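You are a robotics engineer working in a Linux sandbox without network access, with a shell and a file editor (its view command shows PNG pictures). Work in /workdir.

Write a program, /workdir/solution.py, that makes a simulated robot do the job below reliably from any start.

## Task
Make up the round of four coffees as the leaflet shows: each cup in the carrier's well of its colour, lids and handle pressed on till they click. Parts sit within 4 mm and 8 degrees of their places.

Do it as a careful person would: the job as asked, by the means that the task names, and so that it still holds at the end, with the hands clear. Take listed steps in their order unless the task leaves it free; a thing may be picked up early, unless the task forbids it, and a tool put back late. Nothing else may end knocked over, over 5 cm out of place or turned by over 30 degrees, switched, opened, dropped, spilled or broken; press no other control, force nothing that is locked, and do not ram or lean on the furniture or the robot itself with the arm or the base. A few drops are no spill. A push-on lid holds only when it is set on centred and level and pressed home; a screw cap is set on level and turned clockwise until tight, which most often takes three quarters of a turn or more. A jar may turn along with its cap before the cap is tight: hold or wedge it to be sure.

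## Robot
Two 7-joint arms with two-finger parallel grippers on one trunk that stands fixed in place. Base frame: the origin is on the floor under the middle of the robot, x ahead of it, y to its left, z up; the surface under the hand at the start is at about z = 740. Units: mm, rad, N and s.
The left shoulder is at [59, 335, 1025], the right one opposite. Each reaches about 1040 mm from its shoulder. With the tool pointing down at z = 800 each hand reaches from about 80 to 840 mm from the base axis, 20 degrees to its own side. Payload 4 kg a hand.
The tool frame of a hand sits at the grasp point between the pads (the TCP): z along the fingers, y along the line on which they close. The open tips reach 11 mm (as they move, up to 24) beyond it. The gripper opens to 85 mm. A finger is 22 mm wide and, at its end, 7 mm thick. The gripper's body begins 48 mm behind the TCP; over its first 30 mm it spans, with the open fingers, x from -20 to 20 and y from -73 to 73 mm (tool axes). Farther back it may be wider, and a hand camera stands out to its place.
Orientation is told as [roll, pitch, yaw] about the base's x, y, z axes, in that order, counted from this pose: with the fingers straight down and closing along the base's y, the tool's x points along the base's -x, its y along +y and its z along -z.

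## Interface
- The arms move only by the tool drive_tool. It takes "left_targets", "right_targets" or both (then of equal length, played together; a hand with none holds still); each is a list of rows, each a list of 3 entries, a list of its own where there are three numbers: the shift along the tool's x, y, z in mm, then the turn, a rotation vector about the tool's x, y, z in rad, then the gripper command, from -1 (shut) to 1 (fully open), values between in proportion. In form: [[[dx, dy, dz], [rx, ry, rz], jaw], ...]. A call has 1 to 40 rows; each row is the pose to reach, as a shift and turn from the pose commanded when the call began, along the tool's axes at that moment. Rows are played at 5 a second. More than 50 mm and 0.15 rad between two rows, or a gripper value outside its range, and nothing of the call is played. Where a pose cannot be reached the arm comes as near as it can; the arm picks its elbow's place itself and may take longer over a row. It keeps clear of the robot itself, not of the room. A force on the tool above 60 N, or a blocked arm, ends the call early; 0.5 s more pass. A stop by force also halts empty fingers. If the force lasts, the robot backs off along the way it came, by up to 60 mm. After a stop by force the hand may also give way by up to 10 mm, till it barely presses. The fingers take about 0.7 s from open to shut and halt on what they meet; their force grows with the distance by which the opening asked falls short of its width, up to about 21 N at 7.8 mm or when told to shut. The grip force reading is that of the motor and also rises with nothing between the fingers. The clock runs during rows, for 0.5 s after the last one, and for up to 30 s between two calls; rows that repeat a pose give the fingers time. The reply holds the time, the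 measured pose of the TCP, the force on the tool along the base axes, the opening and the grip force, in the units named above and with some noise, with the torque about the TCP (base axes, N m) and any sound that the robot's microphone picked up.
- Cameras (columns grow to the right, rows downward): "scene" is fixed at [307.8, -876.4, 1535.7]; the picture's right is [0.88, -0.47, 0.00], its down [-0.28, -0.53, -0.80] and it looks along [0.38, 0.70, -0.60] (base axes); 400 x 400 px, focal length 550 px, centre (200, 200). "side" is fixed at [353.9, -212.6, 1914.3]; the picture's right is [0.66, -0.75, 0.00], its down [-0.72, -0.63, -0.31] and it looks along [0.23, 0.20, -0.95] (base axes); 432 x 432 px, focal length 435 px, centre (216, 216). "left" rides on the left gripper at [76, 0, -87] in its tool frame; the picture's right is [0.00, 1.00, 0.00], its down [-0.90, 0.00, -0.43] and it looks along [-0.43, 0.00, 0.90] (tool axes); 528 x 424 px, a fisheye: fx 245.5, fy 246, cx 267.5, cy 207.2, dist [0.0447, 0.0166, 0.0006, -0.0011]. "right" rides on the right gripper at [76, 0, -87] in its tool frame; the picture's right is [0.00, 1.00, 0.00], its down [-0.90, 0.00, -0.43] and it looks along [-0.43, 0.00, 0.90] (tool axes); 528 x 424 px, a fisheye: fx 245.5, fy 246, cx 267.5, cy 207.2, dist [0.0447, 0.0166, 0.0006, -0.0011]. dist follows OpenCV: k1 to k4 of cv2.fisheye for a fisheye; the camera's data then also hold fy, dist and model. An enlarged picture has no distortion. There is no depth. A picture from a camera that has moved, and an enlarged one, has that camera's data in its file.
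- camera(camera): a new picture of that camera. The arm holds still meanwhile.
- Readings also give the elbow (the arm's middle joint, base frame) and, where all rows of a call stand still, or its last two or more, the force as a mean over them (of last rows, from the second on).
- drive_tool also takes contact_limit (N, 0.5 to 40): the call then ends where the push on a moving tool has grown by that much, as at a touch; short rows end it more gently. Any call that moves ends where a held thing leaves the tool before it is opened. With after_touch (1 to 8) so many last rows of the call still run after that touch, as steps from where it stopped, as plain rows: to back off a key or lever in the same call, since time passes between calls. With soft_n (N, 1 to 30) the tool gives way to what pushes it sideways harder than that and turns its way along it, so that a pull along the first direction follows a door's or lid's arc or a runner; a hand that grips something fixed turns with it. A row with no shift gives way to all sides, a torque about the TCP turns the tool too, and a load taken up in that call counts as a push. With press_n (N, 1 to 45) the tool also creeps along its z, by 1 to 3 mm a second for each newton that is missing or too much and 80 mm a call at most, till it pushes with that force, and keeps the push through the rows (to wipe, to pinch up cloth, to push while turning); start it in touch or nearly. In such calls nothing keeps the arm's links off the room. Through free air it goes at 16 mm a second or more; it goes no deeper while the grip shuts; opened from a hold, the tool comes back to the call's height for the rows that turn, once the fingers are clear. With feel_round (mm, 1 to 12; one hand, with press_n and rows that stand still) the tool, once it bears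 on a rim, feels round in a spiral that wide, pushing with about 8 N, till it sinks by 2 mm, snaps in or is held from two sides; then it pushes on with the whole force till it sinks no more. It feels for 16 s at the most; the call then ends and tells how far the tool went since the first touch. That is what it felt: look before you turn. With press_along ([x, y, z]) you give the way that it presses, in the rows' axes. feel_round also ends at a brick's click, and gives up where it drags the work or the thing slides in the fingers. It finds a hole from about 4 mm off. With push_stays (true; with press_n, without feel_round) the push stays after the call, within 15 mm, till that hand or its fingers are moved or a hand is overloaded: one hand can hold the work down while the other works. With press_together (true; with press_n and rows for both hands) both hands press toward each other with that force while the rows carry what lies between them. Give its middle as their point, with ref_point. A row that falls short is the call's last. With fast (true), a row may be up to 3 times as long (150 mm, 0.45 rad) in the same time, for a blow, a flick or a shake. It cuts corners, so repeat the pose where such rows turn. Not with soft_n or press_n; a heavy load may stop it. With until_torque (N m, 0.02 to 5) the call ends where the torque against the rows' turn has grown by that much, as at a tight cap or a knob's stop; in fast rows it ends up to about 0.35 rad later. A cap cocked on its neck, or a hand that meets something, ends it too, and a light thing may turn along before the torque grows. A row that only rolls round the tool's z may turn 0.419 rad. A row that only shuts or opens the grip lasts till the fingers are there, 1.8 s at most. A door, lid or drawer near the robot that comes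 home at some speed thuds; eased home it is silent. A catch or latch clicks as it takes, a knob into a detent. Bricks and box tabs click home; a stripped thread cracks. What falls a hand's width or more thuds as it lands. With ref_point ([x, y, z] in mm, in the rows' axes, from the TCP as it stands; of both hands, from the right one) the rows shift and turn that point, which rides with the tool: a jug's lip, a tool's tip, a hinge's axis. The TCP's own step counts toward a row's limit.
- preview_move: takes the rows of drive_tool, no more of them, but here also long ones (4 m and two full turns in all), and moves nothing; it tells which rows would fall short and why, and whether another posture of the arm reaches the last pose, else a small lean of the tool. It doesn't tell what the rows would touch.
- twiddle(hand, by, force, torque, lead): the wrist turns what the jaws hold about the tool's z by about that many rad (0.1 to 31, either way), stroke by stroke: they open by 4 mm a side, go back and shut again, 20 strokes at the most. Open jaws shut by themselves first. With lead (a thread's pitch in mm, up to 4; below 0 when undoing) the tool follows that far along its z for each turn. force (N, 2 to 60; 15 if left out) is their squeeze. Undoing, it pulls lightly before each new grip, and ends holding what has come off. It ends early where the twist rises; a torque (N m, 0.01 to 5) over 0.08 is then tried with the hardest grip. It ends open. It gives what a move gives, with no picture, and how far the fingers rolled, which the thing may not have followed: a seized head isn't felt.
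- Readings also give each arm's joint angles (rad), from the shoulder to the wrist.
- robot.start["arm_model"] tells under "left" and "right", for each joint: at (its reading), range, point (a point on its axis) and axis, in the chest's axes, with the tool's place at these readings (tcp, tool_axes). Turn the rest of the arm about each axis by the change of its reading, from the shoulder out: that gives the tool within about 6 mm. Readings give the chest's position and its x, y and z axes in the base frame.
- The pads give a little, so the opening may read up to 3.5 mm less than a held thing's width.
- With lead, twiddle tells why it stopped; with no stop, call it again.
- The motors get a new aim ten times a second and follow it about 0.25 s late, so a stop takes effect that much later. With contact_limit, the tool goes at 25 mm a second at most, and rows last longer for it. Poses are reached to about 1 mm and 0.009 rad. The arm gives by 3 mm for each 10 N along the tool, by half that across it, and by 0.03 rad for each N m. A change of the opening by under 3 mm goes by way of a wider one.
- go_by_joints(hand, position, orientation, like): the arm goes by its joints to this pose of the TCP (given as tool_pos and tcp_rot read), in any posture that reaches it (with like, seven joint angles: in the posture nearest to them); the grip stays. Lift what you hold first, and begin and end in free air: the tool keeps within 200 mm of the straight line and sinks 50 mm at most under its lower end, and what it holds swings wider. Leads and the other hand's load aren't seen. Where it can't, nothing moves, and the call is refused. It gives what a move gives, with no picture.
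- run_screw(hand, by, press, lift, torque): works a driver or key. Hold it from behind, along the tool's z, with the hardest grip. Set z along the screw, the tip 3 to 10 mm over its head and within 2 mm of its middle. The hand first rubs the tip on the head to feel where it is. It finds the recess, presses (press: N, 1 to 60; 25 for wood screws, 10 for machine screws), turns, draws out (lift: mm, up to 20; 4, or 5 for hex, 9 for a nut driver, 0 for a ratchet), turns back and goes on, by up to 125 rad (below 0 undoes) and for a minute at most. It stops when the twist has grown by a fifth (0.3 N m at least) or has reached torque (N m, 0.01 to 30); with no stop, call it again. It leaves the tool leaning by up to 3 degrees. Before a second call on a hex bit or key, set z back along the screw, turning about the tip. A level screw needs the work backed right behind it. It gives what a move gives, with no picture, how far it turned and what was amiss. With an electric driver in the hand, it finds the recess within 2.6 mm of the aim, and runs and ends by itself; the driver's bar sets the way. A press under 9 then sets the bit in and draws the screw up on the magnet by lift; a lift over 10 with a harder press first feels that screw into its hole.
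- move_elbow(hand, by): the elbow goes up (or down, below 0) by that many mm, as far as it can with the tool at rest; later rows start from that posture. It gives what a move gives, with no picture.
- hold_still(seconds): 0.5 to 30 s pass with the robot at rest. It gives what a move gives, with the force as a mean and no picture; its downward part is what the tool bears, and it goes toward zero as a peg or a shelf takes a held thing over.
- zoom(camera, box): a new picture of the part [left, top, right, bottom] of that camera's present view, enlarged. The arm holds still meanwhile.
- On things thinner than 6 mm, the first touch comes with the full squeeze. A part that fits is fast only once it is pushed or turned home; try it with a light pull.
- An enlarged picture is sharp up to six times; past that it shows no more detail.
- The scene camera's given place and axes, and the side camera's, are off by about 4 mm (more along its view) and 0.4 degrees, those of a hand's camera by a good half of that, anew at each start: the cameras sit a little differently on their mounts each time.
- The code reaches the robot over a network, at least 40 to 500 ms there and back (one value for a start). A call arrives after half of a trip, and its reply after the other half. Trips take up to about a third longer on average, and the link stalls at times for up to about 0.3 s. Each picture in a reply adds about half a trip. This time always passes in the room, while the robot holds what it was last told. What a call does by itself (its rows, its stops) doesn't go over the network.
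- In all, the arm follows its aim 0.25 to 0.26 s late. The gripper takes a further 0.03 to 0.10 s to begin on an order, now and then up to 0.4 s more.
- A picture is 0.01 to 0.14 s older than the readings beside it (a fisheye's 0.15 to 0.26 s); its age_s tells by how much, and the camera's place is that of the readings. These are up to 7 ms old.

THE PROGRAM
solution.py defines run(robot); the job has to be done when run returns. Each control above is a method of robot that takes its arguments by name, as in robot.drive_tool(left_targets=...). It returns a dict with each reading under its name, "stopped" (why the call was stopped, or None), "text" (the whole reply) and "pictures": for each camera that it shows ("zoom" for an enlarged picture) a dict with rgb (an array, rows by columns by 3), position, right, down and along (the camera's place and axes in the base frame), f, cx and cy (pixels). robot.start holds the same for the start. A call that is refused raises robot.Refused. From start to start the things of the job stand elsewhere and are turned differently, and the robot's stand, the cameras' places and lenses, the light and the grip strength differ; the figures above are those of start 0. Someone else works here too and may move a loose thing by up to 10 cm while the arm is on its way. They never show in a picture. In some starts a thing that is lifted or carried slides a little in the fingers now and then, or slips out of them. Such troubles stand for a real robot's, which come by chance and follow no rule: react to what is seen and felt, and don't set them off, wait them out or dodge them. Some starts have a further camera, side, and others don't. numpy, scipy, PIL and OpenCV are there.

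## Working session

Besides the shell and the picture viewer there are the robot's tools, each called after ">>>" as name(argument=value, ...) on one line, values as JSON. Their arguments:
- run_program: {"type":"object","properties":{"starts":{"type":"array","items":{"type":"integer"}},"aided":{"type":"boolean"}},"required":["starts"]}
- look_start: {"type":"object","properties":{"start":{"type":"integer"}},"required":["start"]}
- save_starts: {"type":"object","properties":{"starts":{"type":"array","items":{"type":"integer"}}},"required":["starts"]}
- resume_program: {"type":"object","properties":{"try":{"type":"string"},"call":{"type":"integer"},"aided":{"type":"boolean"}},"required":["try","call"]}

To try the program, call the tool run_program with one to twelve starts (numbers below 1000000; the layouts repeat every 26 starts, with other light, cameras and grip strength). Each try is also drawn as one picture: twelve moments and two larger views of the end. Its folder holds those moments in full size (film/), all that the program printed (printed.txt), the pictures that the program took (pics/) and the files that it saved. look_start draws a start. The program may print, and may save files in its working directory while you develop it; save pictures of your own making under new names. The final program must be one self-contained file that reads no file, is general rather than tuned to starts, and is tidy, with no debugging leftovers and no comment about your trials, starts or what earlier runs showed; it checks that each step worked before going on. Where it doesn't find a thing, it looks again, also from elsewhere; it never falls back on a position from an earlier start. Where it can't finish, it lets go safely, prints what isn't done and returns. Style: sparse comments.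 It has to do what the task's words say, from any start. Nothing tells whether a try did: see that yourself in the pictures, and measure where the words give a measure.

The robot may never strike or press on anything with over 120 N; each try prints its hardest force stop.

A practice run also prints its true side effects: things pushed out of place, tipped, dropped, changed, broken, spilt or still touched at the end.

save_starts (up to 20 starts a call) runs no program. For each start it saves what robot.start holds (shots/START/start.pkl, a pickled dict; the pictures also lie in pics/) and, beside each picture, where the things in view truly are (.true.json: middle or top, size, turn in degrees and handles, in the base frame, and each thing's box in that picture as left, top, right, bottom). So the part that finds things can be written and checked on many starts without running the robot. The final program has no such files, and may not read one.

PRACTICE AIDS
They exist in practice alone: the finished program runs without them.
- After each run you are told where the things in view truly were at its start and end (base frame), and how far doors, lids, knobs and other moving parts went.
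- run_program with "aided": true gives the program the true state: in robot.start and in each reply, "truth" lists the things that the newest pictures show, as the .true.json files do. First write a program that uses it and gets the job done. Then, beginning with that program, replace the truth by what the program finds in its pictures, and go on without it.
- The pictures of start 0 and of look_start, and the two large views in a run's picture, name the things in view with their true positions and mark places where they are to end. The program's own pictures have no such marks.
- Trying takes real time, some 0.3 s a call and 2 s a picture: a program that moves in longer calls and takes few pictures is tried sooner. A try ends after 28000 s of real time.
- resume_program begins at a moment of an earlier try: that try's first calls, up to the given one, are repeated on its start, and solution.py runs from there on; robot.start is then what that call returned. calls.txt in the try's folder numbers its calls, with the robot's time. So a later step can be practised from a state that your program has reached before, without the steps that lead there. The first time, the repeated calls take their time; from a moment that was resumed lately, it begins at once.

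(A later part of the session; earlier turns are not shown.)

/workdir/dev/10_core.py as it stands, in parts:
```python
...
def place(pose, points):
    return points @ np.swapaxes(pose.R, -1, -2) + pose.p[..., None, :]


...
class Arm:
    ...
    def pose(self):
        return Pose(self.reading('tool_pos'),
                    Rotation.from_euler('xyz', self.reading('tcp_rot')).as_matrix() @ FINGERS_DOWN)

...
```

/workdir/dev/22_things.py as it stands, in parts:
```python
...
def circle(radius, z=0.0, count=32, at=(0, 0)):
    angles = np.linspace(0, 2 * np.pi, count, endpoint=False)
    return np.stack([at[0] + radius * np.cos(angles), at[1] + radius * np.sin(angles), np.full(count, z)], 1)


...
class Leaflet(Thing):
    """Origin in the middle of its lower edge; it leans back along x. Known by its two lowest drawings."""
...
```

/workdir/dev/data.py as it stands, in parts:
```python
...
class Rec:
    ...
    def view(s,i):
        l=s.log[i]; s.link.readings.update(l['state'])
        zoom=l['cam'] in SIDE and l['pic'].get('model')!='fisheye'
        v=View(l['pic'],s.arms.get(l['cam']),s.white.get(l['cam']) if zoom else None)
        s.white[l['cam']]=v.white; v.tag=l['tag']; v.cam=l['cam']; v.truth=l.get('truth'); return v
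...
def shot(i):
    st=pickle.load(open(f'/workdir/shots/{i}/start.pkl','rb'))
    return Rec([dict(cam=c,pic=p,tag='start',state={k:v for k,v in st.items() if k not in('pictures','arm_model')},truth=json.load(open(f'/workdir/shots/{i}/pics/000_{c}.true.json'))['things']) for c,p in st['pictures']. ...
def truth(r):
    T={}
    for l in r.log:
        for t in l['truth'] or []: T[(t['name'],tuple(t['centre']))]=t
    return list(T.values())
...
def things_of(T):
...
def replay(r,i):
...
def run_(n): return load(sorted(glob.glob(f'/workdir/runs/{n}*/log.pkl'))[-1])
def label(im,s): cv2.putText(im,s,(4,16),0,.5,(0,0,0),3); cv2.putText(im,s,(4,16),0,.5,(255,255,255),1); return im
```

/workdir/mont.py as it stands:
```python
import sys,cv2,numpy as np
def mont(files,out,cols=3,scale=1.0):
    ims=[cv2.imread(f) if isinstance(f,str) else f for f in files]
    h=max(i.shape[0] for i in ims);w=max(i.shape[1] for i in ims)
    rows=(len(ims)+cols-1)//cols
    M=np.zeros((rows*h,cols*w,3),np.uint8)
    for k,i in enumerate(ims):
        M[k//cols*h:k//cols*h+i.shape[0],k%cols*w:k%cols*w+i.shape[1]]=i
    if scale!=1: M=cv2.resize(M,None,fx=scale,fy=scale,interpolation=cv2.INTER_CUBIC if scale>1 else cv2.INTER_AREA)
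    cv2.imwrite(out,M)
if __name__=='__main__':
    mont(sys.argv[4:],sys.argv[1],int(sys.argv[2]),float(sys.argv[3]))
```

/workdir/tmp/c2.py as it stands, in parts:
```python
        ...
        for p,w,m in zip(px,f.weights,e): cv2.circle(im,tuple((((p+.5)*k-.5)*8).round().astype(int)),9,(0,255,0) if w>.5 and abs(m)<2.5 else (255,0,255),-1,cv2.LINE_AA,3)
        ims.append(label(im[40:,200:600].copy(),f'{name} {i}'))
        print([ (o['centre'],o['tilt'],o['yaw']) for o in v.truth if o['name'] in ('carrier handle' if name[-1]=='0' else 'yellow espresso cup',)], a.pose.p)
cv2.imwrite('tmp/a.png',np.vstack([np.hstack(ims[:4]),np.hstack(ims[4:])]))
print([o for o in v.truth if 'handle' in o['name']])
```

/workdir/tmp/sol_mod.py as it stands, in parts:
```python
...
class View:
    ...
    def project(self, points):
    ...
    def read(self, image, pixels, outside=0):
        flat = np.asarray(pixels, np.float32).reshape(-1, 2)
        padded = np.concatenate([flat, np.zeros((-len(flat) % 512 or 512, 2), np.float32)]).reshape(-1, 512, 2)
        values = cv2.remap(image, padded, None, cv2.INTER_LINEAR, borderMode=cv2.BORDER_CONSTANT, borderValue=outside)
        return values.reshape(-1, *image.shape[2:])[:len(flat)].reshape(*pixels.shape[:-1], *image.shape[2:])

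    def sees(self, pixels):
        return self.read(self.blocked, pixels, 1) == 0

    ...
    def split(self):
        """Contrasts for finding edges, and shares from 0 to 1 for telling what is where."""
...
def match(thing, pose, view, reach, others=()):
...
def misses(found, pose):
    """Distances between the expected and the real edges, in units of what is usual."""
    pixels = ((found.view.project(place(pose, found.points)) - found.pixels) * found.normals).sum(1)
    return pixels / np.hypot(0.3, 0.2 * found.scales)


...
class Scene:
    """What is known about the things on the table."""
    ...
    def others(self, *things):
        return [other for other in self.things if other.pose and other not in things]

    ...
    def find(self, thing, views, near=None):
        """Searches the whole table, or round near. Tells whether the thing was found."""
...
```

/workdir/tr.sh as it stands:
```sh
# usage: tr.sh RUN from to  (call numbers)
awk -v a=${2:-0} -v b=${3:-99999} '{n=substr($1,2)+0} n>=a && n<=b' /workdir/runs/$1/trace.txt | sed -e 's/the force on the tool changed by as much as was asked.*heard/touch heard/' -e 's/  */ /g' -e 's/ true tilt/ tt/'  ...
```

View /workdir/runs/015_start5/film.png

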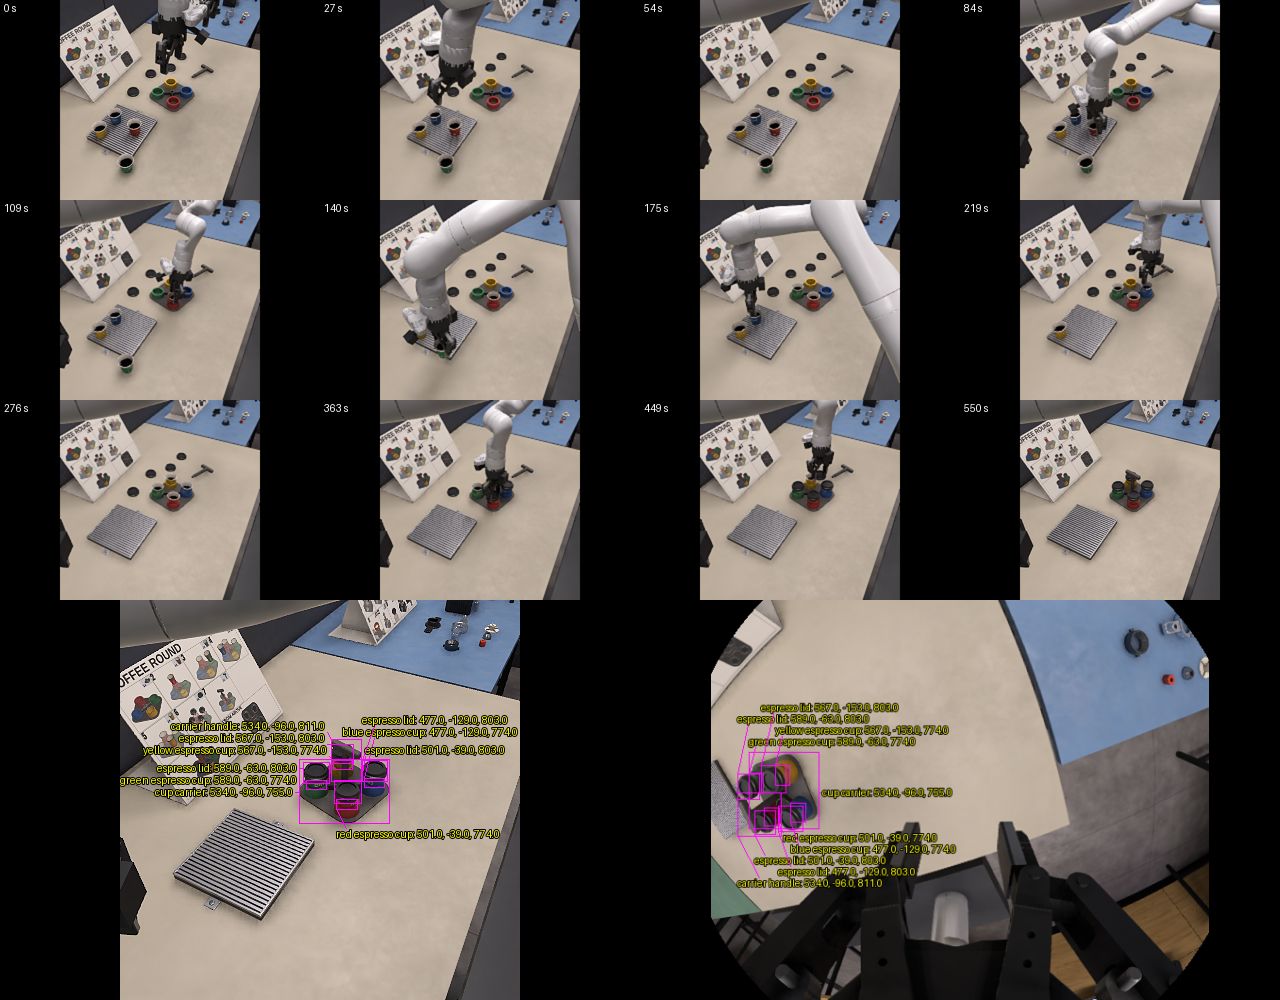

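```bash
cd /workdir; for s in 0 2 5 12; do echo "--- $s"; grep -E "tuned|SETBACK|inserted|pressed|heard: [a-zA-Z]* [a-z]|unwound|end cpu" runs/015_start$s/trace.txt | sed -e 's/the force on the tool changed by as much as was asked.*heard/touch heard/' -e 's/  */ /g' | grep -v "heard: None" | cut -c1-130; done | head -90
```

```text
--- 0
[40 57s] tuned sup 0.92 right (-0.2 1.1 2.0) (-0.0049 0.0008 -0.0030) table (740.0) carrier (672.2 1.3 755.5) tilt 0.0 yaw -91.1 E
[54 79s] tuned sup 0.92 left (-0.9 -1.3 -1.8) (0.0004 -0.0022 -0.0027) table (740.0) carrier (672.2 1.3 755.5) tilt 0.0 yaw -91.4 
[58 85s] SETBACK the red cup is not where it was
[105 141s] inserted (-0.3 -0.3 0.3)
[140 186s] inserted (0.3 -0.3 -0.4)
[172 226s] inserted (0.4 0.3 1.3)
[208 271s] inserted (0.1 0.1 1.2)
[249 322s] inserted (-0.9 -0.2 1.7)
[250 324s] pressed True (718.4 40.5 812.4) F (-2.0 -2.2 12.5)
[260 340s] SETBACK the lid has moved
[289 376s] inserted (0.5 -0.3 1.5)
[290 379s] pressed True (626.6 -42.0 807.8) F (0.4 -0.4 9.9)
[322 420s] inserted (-0.1 -0.6 1.6)
[323 422s] pressed True (629.0 49.3 809.8) F (-1.3 -2.2 11.4)
[353 459s] inserted (0.9 -0.0 1.3)
[354 461s] pressed True (718.4 -46.7 815.2) F (-4.6 -2.0 16.6)
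[386 508s] inserted (-0.2 0.2 1.1)
[405 534s] pressed True (672.7 -1.0 877.1) F (-1.6 -2.3 0.6)
[409 541s] end cpu 43
--- 2
[20 40s] tuned sup 0.93 right (0.2 -0.7 1.1) (0.0010 -0.0004 0.0001) table (740.0) carrier (597.5 7.0 755.5) tilt 0.0 yaw -89.7 ER
[34 66s] tuned sup 0.93 left (-0.5 -1.1 0.1) (-0.0001 -0.0027 -0.0001) table (740.0) carrier (597.3 6.9 755.5) tilt 0.0 yaw -89.5 
[66 115s] inserted (0.3 0.7 1.2)
[103 168s] inserted (-0.1 0.4 0.7)
[142 224s] inserted (0.9 0.2 0.9)
[178 280s] inserted (0.6 -0.8 0.9)
[215 343s] inserted (-0.1 0.4 1.3)
[217 347s] pressed True (641.3 53.3 815.6) F (0.2 0.2 2.5)
[246 393s] inserted (0.3 0.5 1.7)
[248 396s] pressed True (550.3 -38.3 816.3) F (1.2 0.4 2.6)
[279 443s] inserted (-0.3 -0.2 2.0)
[281 447s] pressed True (643.2 -38.3 810.8) F (3.0 -0.3 1.7)
[312 496s] inserted (0.2 0.1 1.3)
[314 499s] pressed True (552.0 53.7 815.1) F (-1.0 0.0 1.0)
[348 560s] inserted (-0.2 1.3 1.6)
[368 592s] pressed True (597.4 6.7 876.9) F (0.2 -0.5 -0.1)
[372 601s] end cpu 38
--- 5
[26 48s] tuned sup 0.92 left (0.4 0.7 -4.2) (0.0004 0.0019 -0.0000) table (740.0) carrier (534.3 -95.0 755.5) tilt 0.0 yaw -13.9 E
[40 69s] tuned sup 0.93 right (2.2 -1.2 1.7) (-0.0014 0.0008 0.0016) table (740.0) carrier (534.4 -94.9 755.5) tilt 0.0 yaw -13.9 
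[68 109s] inserted (-0.0 -0.0 1.2)
[108 163s] inserted (0.3 0.5 1.3)
[145 213s] inserted (-0.0 -0.3 0.8)
[182 262s] inserted (-0.0 -0.3 0.6)
[220 315s] inserted (0.1 -0.3 1.4)
[222 318s] pressed True (477.8 -127.7 815.3) F (-0.4 -0.1 -1.1)
[257 363s] inserted (0.4 0.8 1.4)
[258 365s] pressed True (500.9 -38.5 806.5) F (-0.8 -1.5 12.8)
[294 414s] inserted (-1.6 -0.7 2.7)
[296 418s] pressed True (589.1 -63.4 816.1) F (1.5 2.9 0.3)
[329 460s] inserted (-0.8 -0.1 1.1)
[331 464s] pressed True (567.5 -153.0 815.5) F (-0.4 0.6 1.0)
[365 515s] inserted (-0.1 -0.2 3.1)
[386 543s] pressed True (533.9 -95.3 876.1) F (1.9 -2.2 0.9)
[390 550s] end cpu 42
--- 12
[26 43s] tuned sup 0.92 left (0.1 -1.4 4.1) (0.0042 0.0012 -0.0008) table (740.0) carrier (414.2 -53.0 755.5) tilt 0.0 yaw -152.1 
[40 63s] tuned sup 0.89 right (-0.0 0.8 1.9) (-0.0002 0.0023 0.0009) table (740.0) carrier (414.0 -53.1 755.5) tilt 0.0 yaw -152.2
[74 107s] inserted (-0.2 0.5 -0.1)
[108 151s] inserted (-0.0 0.1 1.7)
[118 162s] SETBACK the blue cup is not where it was
[171 225s] inserted (0.2 -0.7 0.8)
[207 270s] inserted (0.2 0.4 1.1)
[245 323s] inserted (0.7 -0.1 1.2)
[247 326s] pressed True (434.8 5.9 816.5) F (-0.3 -1.0 -0.1)
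[276 368s] inserted (-0.1 0.5 1.3)
[277 370s] pressed True (477.7 -71.3 806.0) F (-1.8 -3.2 14.0)
[308 410s] inserted (0.6 -1.3 1.3)
[309 412s] pressed True (353.4 -31.7 805.5) F (-1.4 -1.1 12.9)
[338 450s] inserted (0.6 0.1 1.4)
[339 452s] pressed True (396.5 -112.9 804.4) F (-1.7 0.4 13.4)
[368 496s] inserted (0.3 0.4 2.8)
[387 520s] pressed True (414.2 -52.8 877.0) F (0.3 -0.7 -0.3)
[391 527s] end cpu 46
```

```bash
cd /workdir && export PYTHONPATH=dev:$PYTHONPATH OMP_NUM_THREADS=1 OPENBLAS_NUM_THREADS=1 && cat > tmp/c4.py <<'E'
from data import *
ims=[]
for s in range(20):
    r=shot(s); vs=[r.view(i) for i in range(len(r.log))]
    sc=Scene(); ok=sc.find(sc.leaflet,vs)
    print(s,ok,sc.leaflet.pose and sc.leaflet.pose.p,[ (o['centre'],o['yaw']) for o in truth(r) if o['name']=='leaflet'],[v.cam for v in vs])
    if ok:
        P=sc.leaflet.pose
        u,w=np.meshgrid(np.linspace(212,-212,320),np.linspace(310,0,230))
        pts=place(P,(np.stack([0*u,u,w],-1)@Leaflet.SHEET).reshape(-1,3)).reshape(230,320,3)
        def q(v):
            px=v.project(pts); return v.sees(px).mean()**3*np.linalg.norm(px[0,0]-px[0,-1])*np.linalg.norm(px[0,160]-px[-1,160])
        v=max(vs,key=q); ims.append(label(np.ascontiguousarray(v.read(v.rgb,v.project(pts)).astype(np.uint8)[...,::-1]),str(s)))
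while len(ims)%5: ims.append(ims[0]*0)
cv2.imwrite('tmp/a.png',np.vstack([np.hstack(ims[i:i+5]) for i in range(0,len(ims),5)]))
E
python3 tmp/c4.py
```

```text
0 True [860.  35. 740.] [] ['scene', 'right', 'left', 'side']
1 True [810. -20. 740.] [] ['scene', 'right', 'left', 'side']
2 True [815.  -5. 740.] [] ['scene', 'right', 'left', 'side']
3 True [815. -15. 740.] [] ['scene', 'right', 'left', 'side']
4 False None [([873.0, -65.0, 873.0], -82.0)] ['scene', 'right', 'left', 'side']
5 False None [] ['scene', 'right', 'left', 'side']
6 True [870.  30. 740.] [] ['scene', 'right', 'left', 'side']
7 True [835.  80. 740.] [] ['scene', 'right', 'left', 'side']
8 True [815. -40. 740.] [([905.0, -40.0, 873.0], -88.0)] ['scene', 'right', 'left', 'side']
9 True [815. -35. 740.] [] ['scene', 'right', 'left', 'side']
10 True [815.  40. 740.] [] ['scene', 'right', 'left', 'side']
11 True [860.  40. 740.] [] ['scene', 'right', 'left', 'side']
12 True [795. -30. 740.] [([889.0, -29.0, 873.0], -83.0)] ['scene', 'right', 'left', 'side']
13 True [815. -75. 740.] [] ['scene', 'right', 'left', 'side']
14 False None [] ['scene', 'right', 'left', 'side']
15 True [790. -75. 740.] [] ['scene', 'right', 'left', 'side']
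16 True [820.  20. 740.] [] ['scene', 'right', 'left', 'side']
17 False None [] ['scene', 'right', 'left', 'side']
18 False None [] ['scene', 'right', 'left', 'side']
19 True [805. 150. 740.] [] ['scene', 'right', 'left', 'side']
```

View /workdir/tmp/a.png

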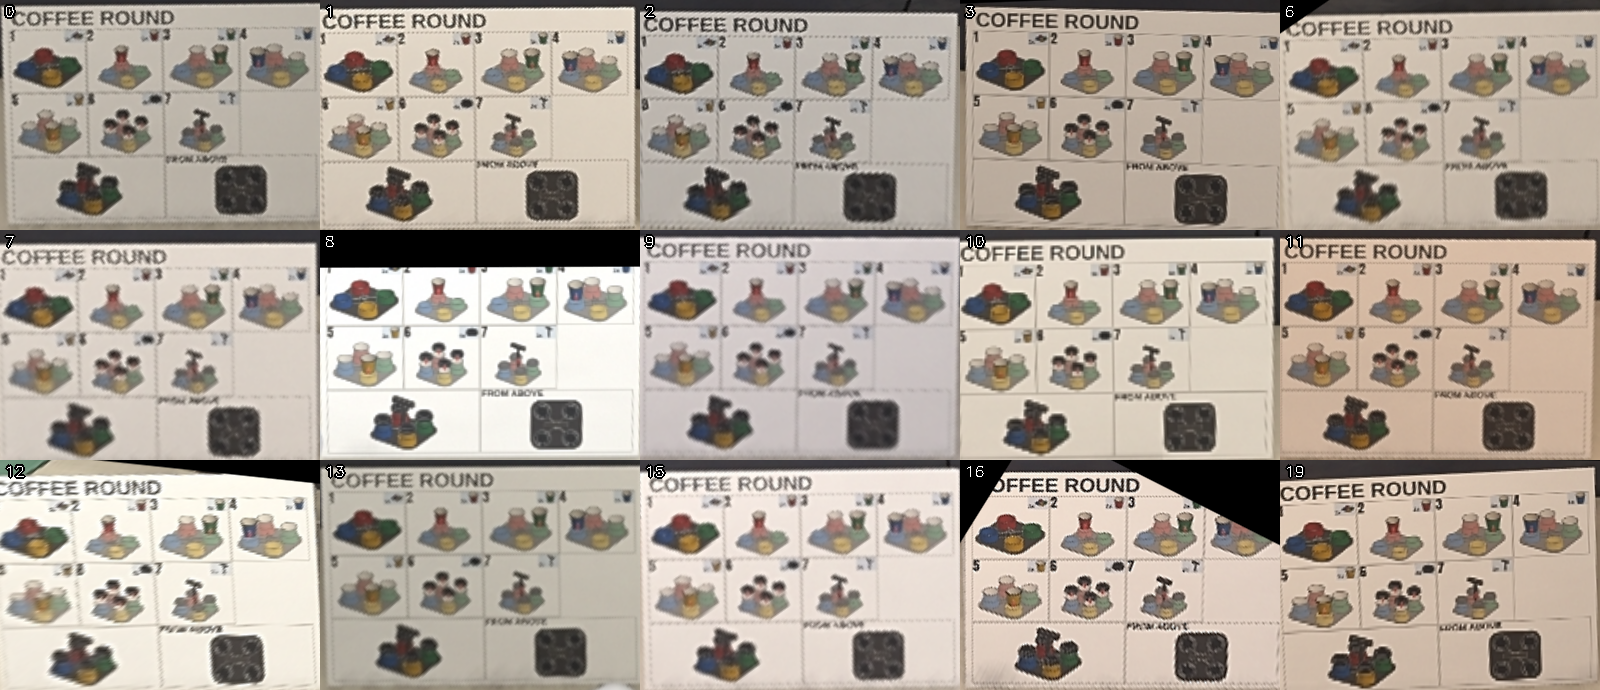

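>>> run_program(starts=[1,3,4,6,7,8], aided=true)

```text
start 1: the program ran to its end; ended at 516 s after 394 calls; force stops 0; side effects: none; picture: runs/016_start1/film.png
truly, at the start (base frame, mm): cup carrier middle [647.0, -42.0, 755.0], turned -70.0 degrees; red espresso cup middle [583.0, 150.0, 785.0], turned 171.0 degrees; green espresso cup middle [474.0, 59.0, 767.0], turned -165.0 degrees; blue espresso cup middle [481.0, 229.0, 767.0], turned -135.0 degrees; yellow espresso cup middle [600.0, 272.0, 785.0], turned -166.0 degrees; espresso lid middle [488.0, -341.0, 748.0], turned -77.0 degrees; espresso lid middle [735.0, -299.0, 748.0], turned -17.0 degrees; espresso lid middle [613.0, -252.0, 748.0], turned -139.0 degrees; espresso lid middle [869.0, -303.0, 748.0], turned 164.0 degrees; carrier handle middle [440.0, -135.0, 748.0], turned 38.0 degrees
truly, at the end (base frame, mm): cup carrier middle [645.0, -42.0, 755.0], turned -70.0 degrees; red espresso cup middle [672.0, 16.0, 774.0], turned 168.0 degrees; green espresso cup middle [703.0, -70.0, 774.0], turned 161.0 degrees; blue espresso cup middle [586.0, -16.0, 774.0], turned -149.0 degrees; yellow espresso cup middle [619.0, -101.0, 774.0], turned 159.0 degrees; espresso lid middle [672.0, 16.0, 803.0], turned -78.0 degrees; espresso lid middle [619.0, -101.0, 803.0], turned 5.0 degrees; espresso lid middle [586.0, -16.0, 803.0], turned -116.0 degrees; espresso lid middle [703.0, -70.0, 803.0], turned -163.0 degrees; carrier handle middle [645.0, -42.0, 811.0], turned 110.0 degrees
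Trying again: the red cup has moved.
The round is made up.

start 3: the program ran to its end; ended at 546 s after 397 calls; force stops 0; side effects: none; picture: runs/016_start3/film.png
truly, at the start (base frame, mm): cup carrier middle [689.0, -89.0, 755.0], turned -96.0 degrees; red espresso cup middle [467.0, 206.0, 767.0], turned 43.0 degrees; green espresso cup middle [540.0, -83.0, 767.0], turned -67.0 degrees; blue espresso cup middle [487.0, 57.0, 767.0], turned -39.0 degrees; yellow espresso cup middle [740.0, 234.0, 767.0], turned -24.0 degrees; espresso lid middle [551.0, 14.0, 748.0], turned -6.0 degrees; espresso lid middle [702.0, -289.0, 748.0], turned -42.0 degrees; espresso lid middle [458.0, -132.0, 748.0], turned -114.0 degrees; espresso lid middle [675.0, -396.0, 748.0], turned -49.0 degrees; carrier handle middle [441.0, -281.0, 748.0], turned -12.0 degrees
truly, at the end (base frame, mm): cup carrier middle [689.0, -89.0, 755.0], turned -96.0 degrees; red espresso cup middle [741.0, -48.0, 774.0], turned 16.0 degrees; green espresso cup middle [731.0, -139.0, 774.0], turned -70.0 degrees; blue espresso cup middle [648.0, -40.0, 774.0], turned -56.0 degrees; yellow espresso cup middle [639.0, -129.0, 774.0], turned -51.0 degrees; espresso lid middle [731.0, -139.0, 803.0], turned -31.0 degrees; espresso lid middle [639.0, -129.0, 803.0], turned -30.0 degrees; espresso lid middle [741.0, -48.0, 803.0], turned -60.0 degrees; espresso lid middle [648.0, -40.0, 803.0], turned -15.0 degrees; carrier handle middle [689.0, -89.0, 811.0], turned 84.0 degrees
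The round is made up.

start 4: the program ran to its end; ended at 542 s after 401 calls; force stops 0; side effects: none; picture: runs/016_start4/film.png
truly, at the start (base frame, mm): cup carrier middle [631.0, -36.0, 755.0], turned -103.0 degrees; red espresso cup middle [453.0, 150.0, 767.0], turned 79.0 degrees; green espresso cup middle [765.0, 215.0, 767.0], turned 138.0 degrees; blue espresso cup middle [488.0, 280.0, 767.0], turned -31.0 degrees; yellow espresso cup middle [479.0, 66.0, 767.0], turned -97.0 degrees; espresso lid middle [414.0, -71.0, 748.0], turned 114.0 degrees; espresso lid middle [656.0, -202.0, 748.0], turned 109.0 degrees; espresso lid middle [720.0, -407.0, 748.0], turned 38.0 degrees; espresso lid middle [504.0, -463.0, 748.0], turned -141.0 degrees; carrier handle middle [489.0, -304.0, 748.0], turned -15.0 degrees; leaflet middle [873.0, -65.0, 873.0], turned -82.0 degrees
truly, at the end (base frame, mm): cup carrier middle [630.0, -35.0, 755.0], turned -103.0 degrees; red espresso cup middle [684.0, -1.0, 774.0], turned 100.0 degrees; green espresso cup middle [664.0, -91.0, 774.0], turned 120.0 degrees; blue espresso cup middle [595.0, 19.0, 774.0], turned -57.0 degrees; yellow espresso cup middle [575.0, -69.0, 774.0], turned -93.0 degrees; espresso lid middle [684.0, -1.0, 803.0], turned 135.0 degrees; espresso lid middle [664.0, -91.0, 803.0], turned 121.0 degrees; espresso lid middle [575.0, -69.0, 803.0], turned 72.0 degrees; espresso lid middle [595.0, 19.0, 803.0], turned -91.0 degrees; carrier handle middle [630.0, -35.0, 811.0], turned 78.0 degrees
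Trying again: the green cup is not where it was.
The round is made up.

start 6: the program ran to its end; ended at 672 s after 524 calls; force stops 0; side effects: none; picture: runs/016_start6/film.png
truly, at the start (base frame, mm): cup carrier middle [665.0, 10.0, 755.0], turned -90.0 degrees; red espresso cup middle [804.0, 66.0, 767.0], turned -132.0 degrees; green espresso cup middle [492.0, 121.0, 767.0], turned -56.0 degrees; blue espresso cup middle [545.0, 294.0, 767.0], turned 95.0 degrees; yellow espresso cup middle [646.0, 322.0, 785.0], turned 33.0 degrees; espresso lid middle [499.0, -36.0, 748.0], turned -73.0 degrees; espresso lid middle [509.0, -329.0, 748.0], turned 32.0 degrees; espresso lid middle [673.0, -207.0, 748.0], turned -9.0 degrees; espresso lid middle [934.0, -261.0, 748.0], turned -168.0 degrees; carrier handle middle [551.0, -184.0, 748.0], turned 13.0 degrees
truly, at the end (base frame, mm): cup carrier middle [663.0, 10.0, 755.0], turned -90.0 degrees; red espresso cup middle [708.0, 56.0, 774.0], turned -133.0 degrees; green espresso cup middle [709.0, -36.0, 774.0], turned -101.0 degrees; blue espresso cup middle [616.0, 55.0, 774.0], turned 73.0 degrees; yellow espresso cup middle [616.0, -37.0, 774.0], turned -1.0 degrees; espresso lid middle [709.0, -36.0, 803.0], turned -83.0 degrees; espresso lid middle [616.0, -37.0, 803.0], turned 56.0 degrees; espresso lid middle [616.0, 55.0, 803.0], turned 22.0 degrees; espresso lid middle [708.0, 56.0, 803.0], turned -112.0 degrees; carrier handle middle [663.0, 10.0, 811.0], turned 90.0 degrees; ring burr middle [575.0, -825.0, 751.0], turned -90.0 degrees
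Trying again: the red cup did not go into its place.
Trying again: the red cup did not go into its place.
Trying again: the red cup did not go into its place.
Trying again: the carrier has moved.
Trying again: the right hand was stopped on its way.
The round is made up.

start 7: the program ran to its end; ended at 583 s after 441 calls; force stops 0; side effects: none; picture: runs/016_start7/film.png
truly, at the start (base frame, mm): cup carrier middle [623.0, -9.0, 755.0], turned -91.0 degrees; red espresso cup middle [616.0, 148.0, 785.0], turned -20.0 degrees; green espresso cup middle [616.0, 246.0, 785.0], turned 2.0 degrees; blue espresso cup middle [693.0, -182.0, 767.0], turned 176.0 degrees; yellow espresso cup middle [516.0, 220.0, 767.0], turned -148.0 degrees; espresso lid middle [599.0, -416.0, 748.0], turned 25.0 degrees; espresso lid middle [886.0, -336.0, 748.0], turned -171.0 degrees; espresso lid middle [645.0, -261.0, 748.0], turned 50.0 degrees; espresso lid middle [704.0, -356.0, 748.0], turned -55.0 degrees; carrier handle middle [508.0, -190.0, 748.0], turned -36.0 degrees
truly, at the end (base frame, mm): cup carrier middle [622.0, -9.0, 755.0], turned -90.0 degrees; red espresso cup middle [668.0, 38.0, 774.0], turned -32.0 degrees; green espresso cup middle [669.0, -55.0, 774.0], turned -20.0 degrees; blue espresso cup middle [575.0, 36.0, 774.0], turned -164.0 degrees; yellow espresso cup middle [578.0, -55.0, 774.0], turned -172.0 degrees; espresso lid middle [669.0, -55.0, 803.0], turned 59.0 degrees; espresso lid middle [668.0, 38.0, 803.0], turned -160.0 degrees; espresso lid middle [578.0, -55.0, 803.0], turned 72.0 degrees; espresso lid middle [575.0, 36.0, 803.0], turned -22.0 degrees; carrier handle middle [622.0, -9.0, 811.0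], turned 90.0 degrees
Trying again: the green cup is not where it was.
Trying again: the blue cup did not go into its place.
The round is made up.

start 8: the program ran to its end; ended at 541 s after 405 calls; force stops 0; side effects: none; picture: runs/016_start8/film.png
truly, at the start (base frame, mm): cup carrier middle [634.0, -56.0, 755.0], turned -89.0 degrees; red espresso cup middle [480.0, -99.0, 767.0], turned 88.0 degrees; green espresso cup middle [478.0, 50.0, 767.0], turned -4.0 degrees; blue espresso cup middle [685.0, 105.0, 767.0], turned 133.0 degrees; yellow espresso cup middle [548.0, 208.0, 785.0], turned -52.0 degrees; espresso lid middle [748.0, 98.0, 748.0], turned -167.0 degrees; espresso lid middle [803.0, -338.0, 748.0], turned -154.0 degrees; espresso lid middle [686.0, -201.0, 748.0], turned -133.0 degrees; espresso lid middle [603.0, -347.0, 748.0], turned 165.0 degrees; carrier handle middle [528.0, -226.0, 748.0], turned -8.0 degrees; leaflet middle [905.0, -40.0, 873.0], turned -88.0 degrees
truly, at the end (base frame, mm): cup carrier middle [634.0, -56.0, 755.0], turned -89.0 degrees; red espresso cup middle [680.0, -10.0, 774.0], turned 100.0 degrees; green espresso cup middle [681.0, -100.0, 774.0], turned -26.0 degrees; blue espresso cup middle [587.0, -11.0, 774.0], turned 123.0 degrees; yellow espresso cup middle [588.0, -103.0, 774.0], turned -73.0 degrees; espresso lid middle [587.0, -11.0, 803.0], turned -179.0 degrees; espresso lid middle [681.0, -100.0, 803.0], turned -132.0 degrees; espresso lid middle [588.0, -103.0, 803.0], turned -123.0 degrees; espresso lid middle [680.0, -10.0, 803.0], turned -163.0 degrees; carrier handle middle [634.0, -56.0, 811.0], turned 92.0 degrees
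Trying again: the blue cup is not where it was.
The round is made up.
```

```bash
cd /workdir; grep -n SETBACK runs/016_start6/trace.txt; W=170 sh tr.sh 016_start6 40 118 | grep -v "measure.* lid " | cut -c1-165 | head -75
```

```text
102:[80 116s]   SETBACK the red cup did not go into its place
115:[99 139s]   SETBACK the red cup did not go into its place
128:[118 160s]   SETBACK the red cup did not go into its place
286:[315 405s]   SETBACK the carrier has moved
321:[359 459s]   SETBACK the right hand was stopped on its way
[40 58s] pic 7 right
[40 58s] measure True sup 0.94/662 carrier (664.6 11.3 755.5) tilt 0.0 yaw -89.7 ERR (-0.4 1.3 0.5) tt 0 yaw -90.0
[40 58s] tuned sup 0.93 right (0.1 1.0 0.1) (0.0008 -0.0033 0.0009) table (740.0) carrier (664.5 10.4 755.5) tilt 0.0 yaw -89.9 ERR (-0.5 0.4 0.5) tt 0 yaw -90.0
[42 64s] at right (470 -540 1080) yaw (157) tilt (0) j (-0.8 0.4 -0.5 1.3 0.2 1.5 -0.1)
[44 68s] at left (648 47 943) yaw (66) tilt (6) j (0.3 1.0 -0.4 0.7 0.2 1.5 1.5)
[46 70s] pic 8 left
[46 70s] measure True sup 0.94/716 carrier (665.4 9.3 755.5) tilt 0.0 yaw -89.9 ERR (0.4 -0.7 0.5) tt 0 yaw -90.0
[48 74s] at left (601 25 861) yaw (166) tilt (20) j (0.7 0.7 0.2 1.5 -0.0 0.6 -0.3)
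[50 75s] pic 9 left
[50 75s] measure True sup 0.91/697 carrier (665.4 11.3 755.5) tilt 0.0 yaw -89.9 ERR (0.4 1.3 0.5) tt 0 yaw -90.0
[52 78s] at left (649 -5 866) yaw (-136) tilt (0) j (0.6 1.1 0.4 0.7 -0.3 1.4 -1.1)
[54 80s] pic 10 left
[54 80s] measure True sup 0.94/665 carrier (664.9 11.6 755.5) tilt 0.0 yaw -89.8 ERR (-0.1 1.6 0.5) tt 0 yaw -90.0
[54 80s] tuned sup 0.93 left (0.0 0.5 1.2) (0.0000 0.0036 -0.0019) table (740.0) carrier (664.7 10.6 755.5) tilt 0.0 yaw -89.7 ERR (-0.3 0.6 0.5) tt 0 yaw -90.0
[54 80s] == serve red cup cpu 9
[56 83s] at left (805 65 850) yaw (-169) tilt (26) j (0.6 1.1 0.4 0.8 -0.1 0.9 -0.6)
[58 84s] pic 11 left
[58 84s] measure True sup 0.91/125 red cup (803.7 66.3 767.0) tilt 0.0 ERR (-0.3 0.3 -0.0) tt 0 yaw -132.0
[62 90s] pic 12 left
[62 90s] measure True sup 0.49/110 red cup (802.8 66.7 767.0) tilt 0.0 ERR (-1.2 0.7 -0.0) tt 0 yaw -132.0
[64 92s] jaw 0 -> 50.1 grip 29.5 (801.8 66.7 796.0) F (0.7 0.6 0.3)
[67 96s] pic 13 left
[67 96s] hold sup 0.70/70 (1.4 -0.4 0.5) open 50.1 red cup (803.6 67.9 862.8) tilt 2.1 ERR (0.6 0.9 1.8) tt 0 yaw -132.0
[69 100s] at left (654 56 887) yaw (-180) tilt (24) j (0.7 0.7 0.4 1.4 -0.1 0.6 -0.5)
[71 101s] pic 14 left
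[71 101s] hold sup 0.89/62 (1.9 -0.1 -0.9) open 50.1 red cup (655.7 55.7 861.1) tilt 2.4 ERR (1.7 -0.3 3.1) tt 2 yaw -143.0
[71 101s] measure True sup 0.96/408 carrier (665.1 10.3 755.5) tilt 0.0 yaw -89.6 ERR (0.1 0.3 0.5) tt 0 yaw -90.0
[71 101s] measure True sup 0.87/147 yellow cup (644.2 323.7 784.0) tilt 0.0 ERR (-1.8 1.7 -1.0)!! tt 0 yaw 33.0
[73 104s] at left (709 56 885) yaw (-180) tilt (21) j (0.6 0.9 0.3 1.2 -0.1 0.8 -0.4)
[77 109s] pic 15 left
[77 109s] hold sup 0.51/0 (1.9 -0.1 -0.9) open 50.1 red cup (711.1 55.3 807.3) tilt 0.3 ERR (2.1 -0.7 3.3)!! tt 4 yaw -143.0
[77 109s] stayed True [(0.83, 226)]
[79 115s]  row 12 (left hand): touch  (709.1 56.7 804.0) F (0.6 -0.4 1.6) open 50.1
[80 116s] SETBACK the red cup did not go into its place
[82 119s] == serve red cup cpu 15
[84 121s] at left (654 56 885) yaw (-180) tilt (21) j (0.7 0.8 0.3 1.4 -0.1 0.7 -0.5)
[86 122s] pic 16 left
[86 122s] hold sup 0.85/63 (2.1 0.0 -1.3) open 50.1 red cup (657.2 55.4 861.6) tilt 1.2 ERR (2.2 0.4 3.6)!! tt 4 yaw -143.0
[86 122s] measure True sup 0.97/412 carrier (663.6 10.7 755.5) tilt 0.0 yaw -88.7 ERR (0.6 -0.3 0.5) tt 0 yaw -89.0
[86 122s] measure True sup 0.91/147 yellow cup (644.0 323.8 784.0) tilt 0.0 ERR (-2.0 1.8 -1.0)!! tt 0 yaw 33.0
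[88 124s] at left (707 58 885) yaw (-179) tilt (20) j (0.6 0.9 0.3 1.1 -0.1 0.9 -0.4)
[92 130s] pic 17 left
[92 130s] hold sup 0.44/0 (2.1 0.0 -1.3) open 50.1 red cup (708.2 57.2 808.4) tilt 0.3 ERR (2.2 0.2 3.4)!! tt 6 yaw -142.0
[92 130s] stayed True [(0.83, 241)]
[98 138s]  row 3 (left hand): touch  (706.8 58.1 825.5) F (0.3 -0.6 0.7) open 50.1
[99 139s] SETBACK the red cup did not go into its place
[101 141s] == serve red cup cpu 18
[103 143s] at left (652 56 885) yaw (-179) tilt (20) j (0.7 0.8 0.3 1.3 -0.1 0.8 -0.5)
[105 144s] pic 18 left
[105 144s] hold sup 0.90/61 (2.1 -0.0 -1.4) open 50.1 red cup (653.0 57.3 860.5) tilt 0.4 ERR (2.0 0.3 3.5)!! tt 6 yaw -142.0
[105 144s] measure True sup 0.97/419 carrier (663.3 10.9 755.5) tilt 0.0 yaw -88.7 ERR (0.3 -0.1 0.5) tt 0 yaw -89.0
[105 144s] measure True sup 0.88/146 yellow cup (643.9 323.6 784.0) tilt 0.0 ERR (-2.1 1.6 -1.0)!! tt 0 yaw 33.0
[107 146s] at left (707 58 885) yaw (-179) tilt (20) j (0.6 0.9 0.3 1.1 -0.1 0.9 -0.4)
[111 151s] pic 19 left
[111 151s] hold sup 0.65/58 (3.0 0.4 -3.0) open 50.1 red cup (707.9 56.7 810.1) tilt 1.5 ERR (2.9 -1.3 6.1)!! tt 6 yaw -142.0
[111 151s] stayed True [(0.84, 244)]
[117 159s]  row 2 (left hand): touch  (705.9 57.9 825.9) F (1.2 0.1 -0.3) open 50.1
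[118 160s] SETBACK the red cup did not go into its place
```

```bash
cd /workdir && export PYTHONPATH=dev:$PYTHONPATH OMP_NUM_THREADS=1 OPENBLAS_NUM_THREADS=1 && cat > tmp/v.py <<'E'
# usage: v.py RUN:pic,pic ... ; draws the load (or the thing named by env T) on the pictures
from data import *
ims=[]; k=float(os.environ.get('K',1.5)); crop=eval(os.environ.get('C','(130,40,400,424)')); cols=int(os.environ.get('N',4))
for a_ in sys.argv[1:]:
    name,idx=a_.split(':'); r=run_(name)
    for i in map(int,idx.split(',')):
        sc,a,v=replay(r,i); im=cv2.resize(v.rgb.astype(np.uint8)[...,::-1],None,fx=k,fy=k,interpolation=cv2.INTER_CUBIC)
        T=os.environ.get('T')
        ts=[t for t in (things_of(v.truth) if os.environ.get('TRUE') else sc.others(sc.leaflet)) if T=='all' or T in t.name] if T else [a.load] if a.load else []
        for t in ts:
            f=match(t,t.pose,v,1.5,[o for o in sc.others(t) if np.linalg.norm(o.pose.p-t.pose.p)>4]); px=v.project(place(t.pose,f.points)); e=misses(f,t.pose)
            for p,w,m in zip(px,f.weights,e): cv2.circle(im,tuple((((p+.5)*k-.5)*8).round().astype(int)),8,(0,255,0) if w>.5 and abs(m)<2.5 else (255,0,255),-1,cv2.LINE_AA,3)
        x0,y0,x1,y1=[int(c*k) for c in crop]
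        ims.append(label(im[y0:y1,x0:x1].copy(),f'{name} {i}'))
while len(ims)%cols and len(ims)>cols: ims.append(ims[0]*0)
cv2.imwrite('tmp/a.png',np.vstack([np.hstack(ims[i:i+cols]) for i in range(0,len(ims),cols)]))
E
K=2.2 C="(175,150,360,400)" python3 tmp/v.py 016_start6:13,14,15,16,17,18,19,20; W=170 sh tr.sh 016_start6 300 375 | grep -v "measure.* cup " | cut -c1-165 | head -70
```

```text
[302 390s] jaw 0 -> 56.7 grip 29.7 (926.6 -261.9 763.7) F (-1.0 0.0 -0.1)
[305 394s] pic 53 right
[305 394s] hold sup 1.00/51 (-6.6 -0.2 22.7) open 56.7 lid (934.6 -260.4 847.7) tilt 0.1 ERR (-0.4 -0.4 0.7) tt 2 yaw -168.0
[307 397s] at right (683 -0 857) yaw (-113) tilt (34) j (-0.1 1.1 -1.0 1.3 0.6 0.6 0.5)
[309 399s] pic 54 right
[309 399s] hold sup 0.64/0 (-6.6 -0.2 22.7) open 56.7 lid (686.2 5.1 843.9) tilt 0.1 ERR (0.2 0.1 -0.1) tt 2 yaw -112.0
[309 399s] measure True sup 0.56/119 carrier (662.4 10.8 755.5) tilt 0.0 yaw -89.1 ERR (-0.6 0.8 0.5) tt 0 yaw -89.0
[311 401s] at right (705 50 857) yaw (-113) tilt (34) j (-0.0 1.2 -1.0 1.1 0.6 0.7 0.5)
[315 405s] pic 55 right
[315 405s] hold sup 0.77/0 (-6.6 -0.2 22.7) open 56.7 lid (707.5 56.8 820.0) tilt 0.1 ERR (-0.5 -0.2 -0.0) tt 2 yaw -112.0
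[315 405s] stayed False [(0.77, 53), (0.0, 0), (0.0, 0), (1.0, 16), (0.0, 0)]
[315 405s] SETBACK the carrier has moved
[317 409s] == cover cpu 34
[319 412s] at right (500 -82 1005) yaw (-150) tilt (14) j (0.0 0.4 -0.7 1.6 0.4 1.0 -0.3)
[321 413s] pic 56 right
[321 413s] hold sup 1.00/51 (-6.5 -0.3 22.8) open 56.7 lid (500.9 -79.1 990.7) tilt 20.1 ERR (-0.1 -0.1 -0.3) tt 20 yaw -149.0
[321 413s] measure True sup 0.80/404 carrier (661.8 10.8 755.5) tilt 0.0 yaw -89.3 ERR (-1.2 0.8 0.5) tt 0 yaw -89.0
[321 413s] find carrier True (661.8 10.8 740.0)
[323 417s] at right (683 -1 857) yaw (-113) tilt (34) j (-0.1 1.1 -1.0 1.3 0.6 0.6 0.5)
[325 418s] pic 57 right
[325 418s] hold sup 0.72/0 (-6.5 -0.3 22.8) open 56.7 lid (684.8 5.5 845.0) tilt 0.1 ERR (-0.2 0.5 0.0) tt 2 yaw -112.0
[325 418s] measure True sup 0.61/116 carrier (662.6 10.7 755.5) tilt 0.0 yaw -89.2 ERR (-0.4 0.7 0.5) tt 0 yaw -89.0
[327 420s] at right (705 50 857) yaw (-113) tilt (34) j (-0.0 1.1 -0.9 1.1 0.6 0.7 0.5)
[331 424s] pic 58 right
[331 424s] hold sup 0.78/0 (-6.5 -0.3 22.8) open 56.7 lid (707.9 56.2 819.2) tilt 0.1 ERR (-0.1 0.2 0.2) tt 2 yaw -112.0
[331 424s] stayed True [(0.83, 56), (0.0, 0), (0.0, 0), (1.0, 17), (0.0, 0)]
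[337 430s]  row 6 (right hand): touch  (703.5 50.2 818.7) F (-0.3 0.7 0.6) open 56.7
[337 430s] inserted (-1.1 0.4 1.7)
[338 432s]  stopped: None heard: snap (704.5 50.2 817.0) F (-4.3 -1.8 17.5) open 56.7
[338 432s] pressed True (704.5 50.2 817.0) F (-4.3 -1.8 17.5)
[339 435s] jaw 70.0 -> 70.0 grip 0.0 (704.1 49.9 817.5) F (-0.4 0.4 -0.1)
[339 435s] == cover cpu 35
[342 439s] at right (673 -207 850) yaw (-124) tilt (0) j (-0.1 1.0 -0.7 1.0 0.6 1.3 0.4)
[344 440s] pic 59 right
[344 440s] measure True sup 0.97/106 lid (672.4 -206.4 748.0) tilt 0.0 ERR (-0.6 0.6 -0.0) tt 0 yaw -9.0
[344 440s] measure True sup 0.87/87 lid (498.8 -37.4 748.0) tilt 0.0 ERR (-0.2 -1.4 -0.0) tt 0 yaw -73.0
[348 447s] pic 60 right
[348 447s] measure True sup 1.00/92 lid (672.5 -206.4 748.0) tilt 0.0 ERR (-0.5 0.6 -0.0) tt 0 yaw -9.0
[354 453s] jaw 0 -> 56.8 grip 30.0 (672.8 -206.2 760.1) F (0.1 0.0 -0.2)
[357 456s] pic 61 right
[357 456s] hold sup 1.00/69 (0.0 -0.2 19.7) open 56.8 lid (672.1 -205.1 844.4) tilt 0.3 ERR (0.1 0.9 0.4) tt 0 yaw -9.0
[359 459s]  row 8 (right hand): the held thing left the tool; the commanded pose is now the measured one heard: thud (632.9 -76.6 856.4) F (-1.2 1.0 0.2) open 0.0
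[359 459s] SETBACK the right hand was stopped on its way
[361 461s] jaw 20.0 -> 20.0 grip 0.0 (633.2 -76.7 856.9) F (0.3 -0.5 0.1)
[362 463s] == cover cpu 36
[364 468s] at right (508 -327 850) yaw (124) tilt (0) j (-0.2 0.6 -0.3 1.8 0.2 0.8 -1.2)
[366 469s] pic 62 right
[366 469s] measure True sup 0.99/105 lid (508.5 -328.9 748.0) tilt 0.0 ERR (-0.5 0.1 -0.0) tt 0 yaw 32.0
[370 476s] pic 63 right
[370 476s] measure True sup 1.00/93 lid (509.0 -329.1 748.0) tilt 0.0 ERR (-0.0 -0.1 -0.0) tt 0 yaw 32.0
[373 479s] jaw 0 -> 56.9 grip 29.0 (508.6 -328.8 760.6) F (-0.3 0.4 -0.6)
```

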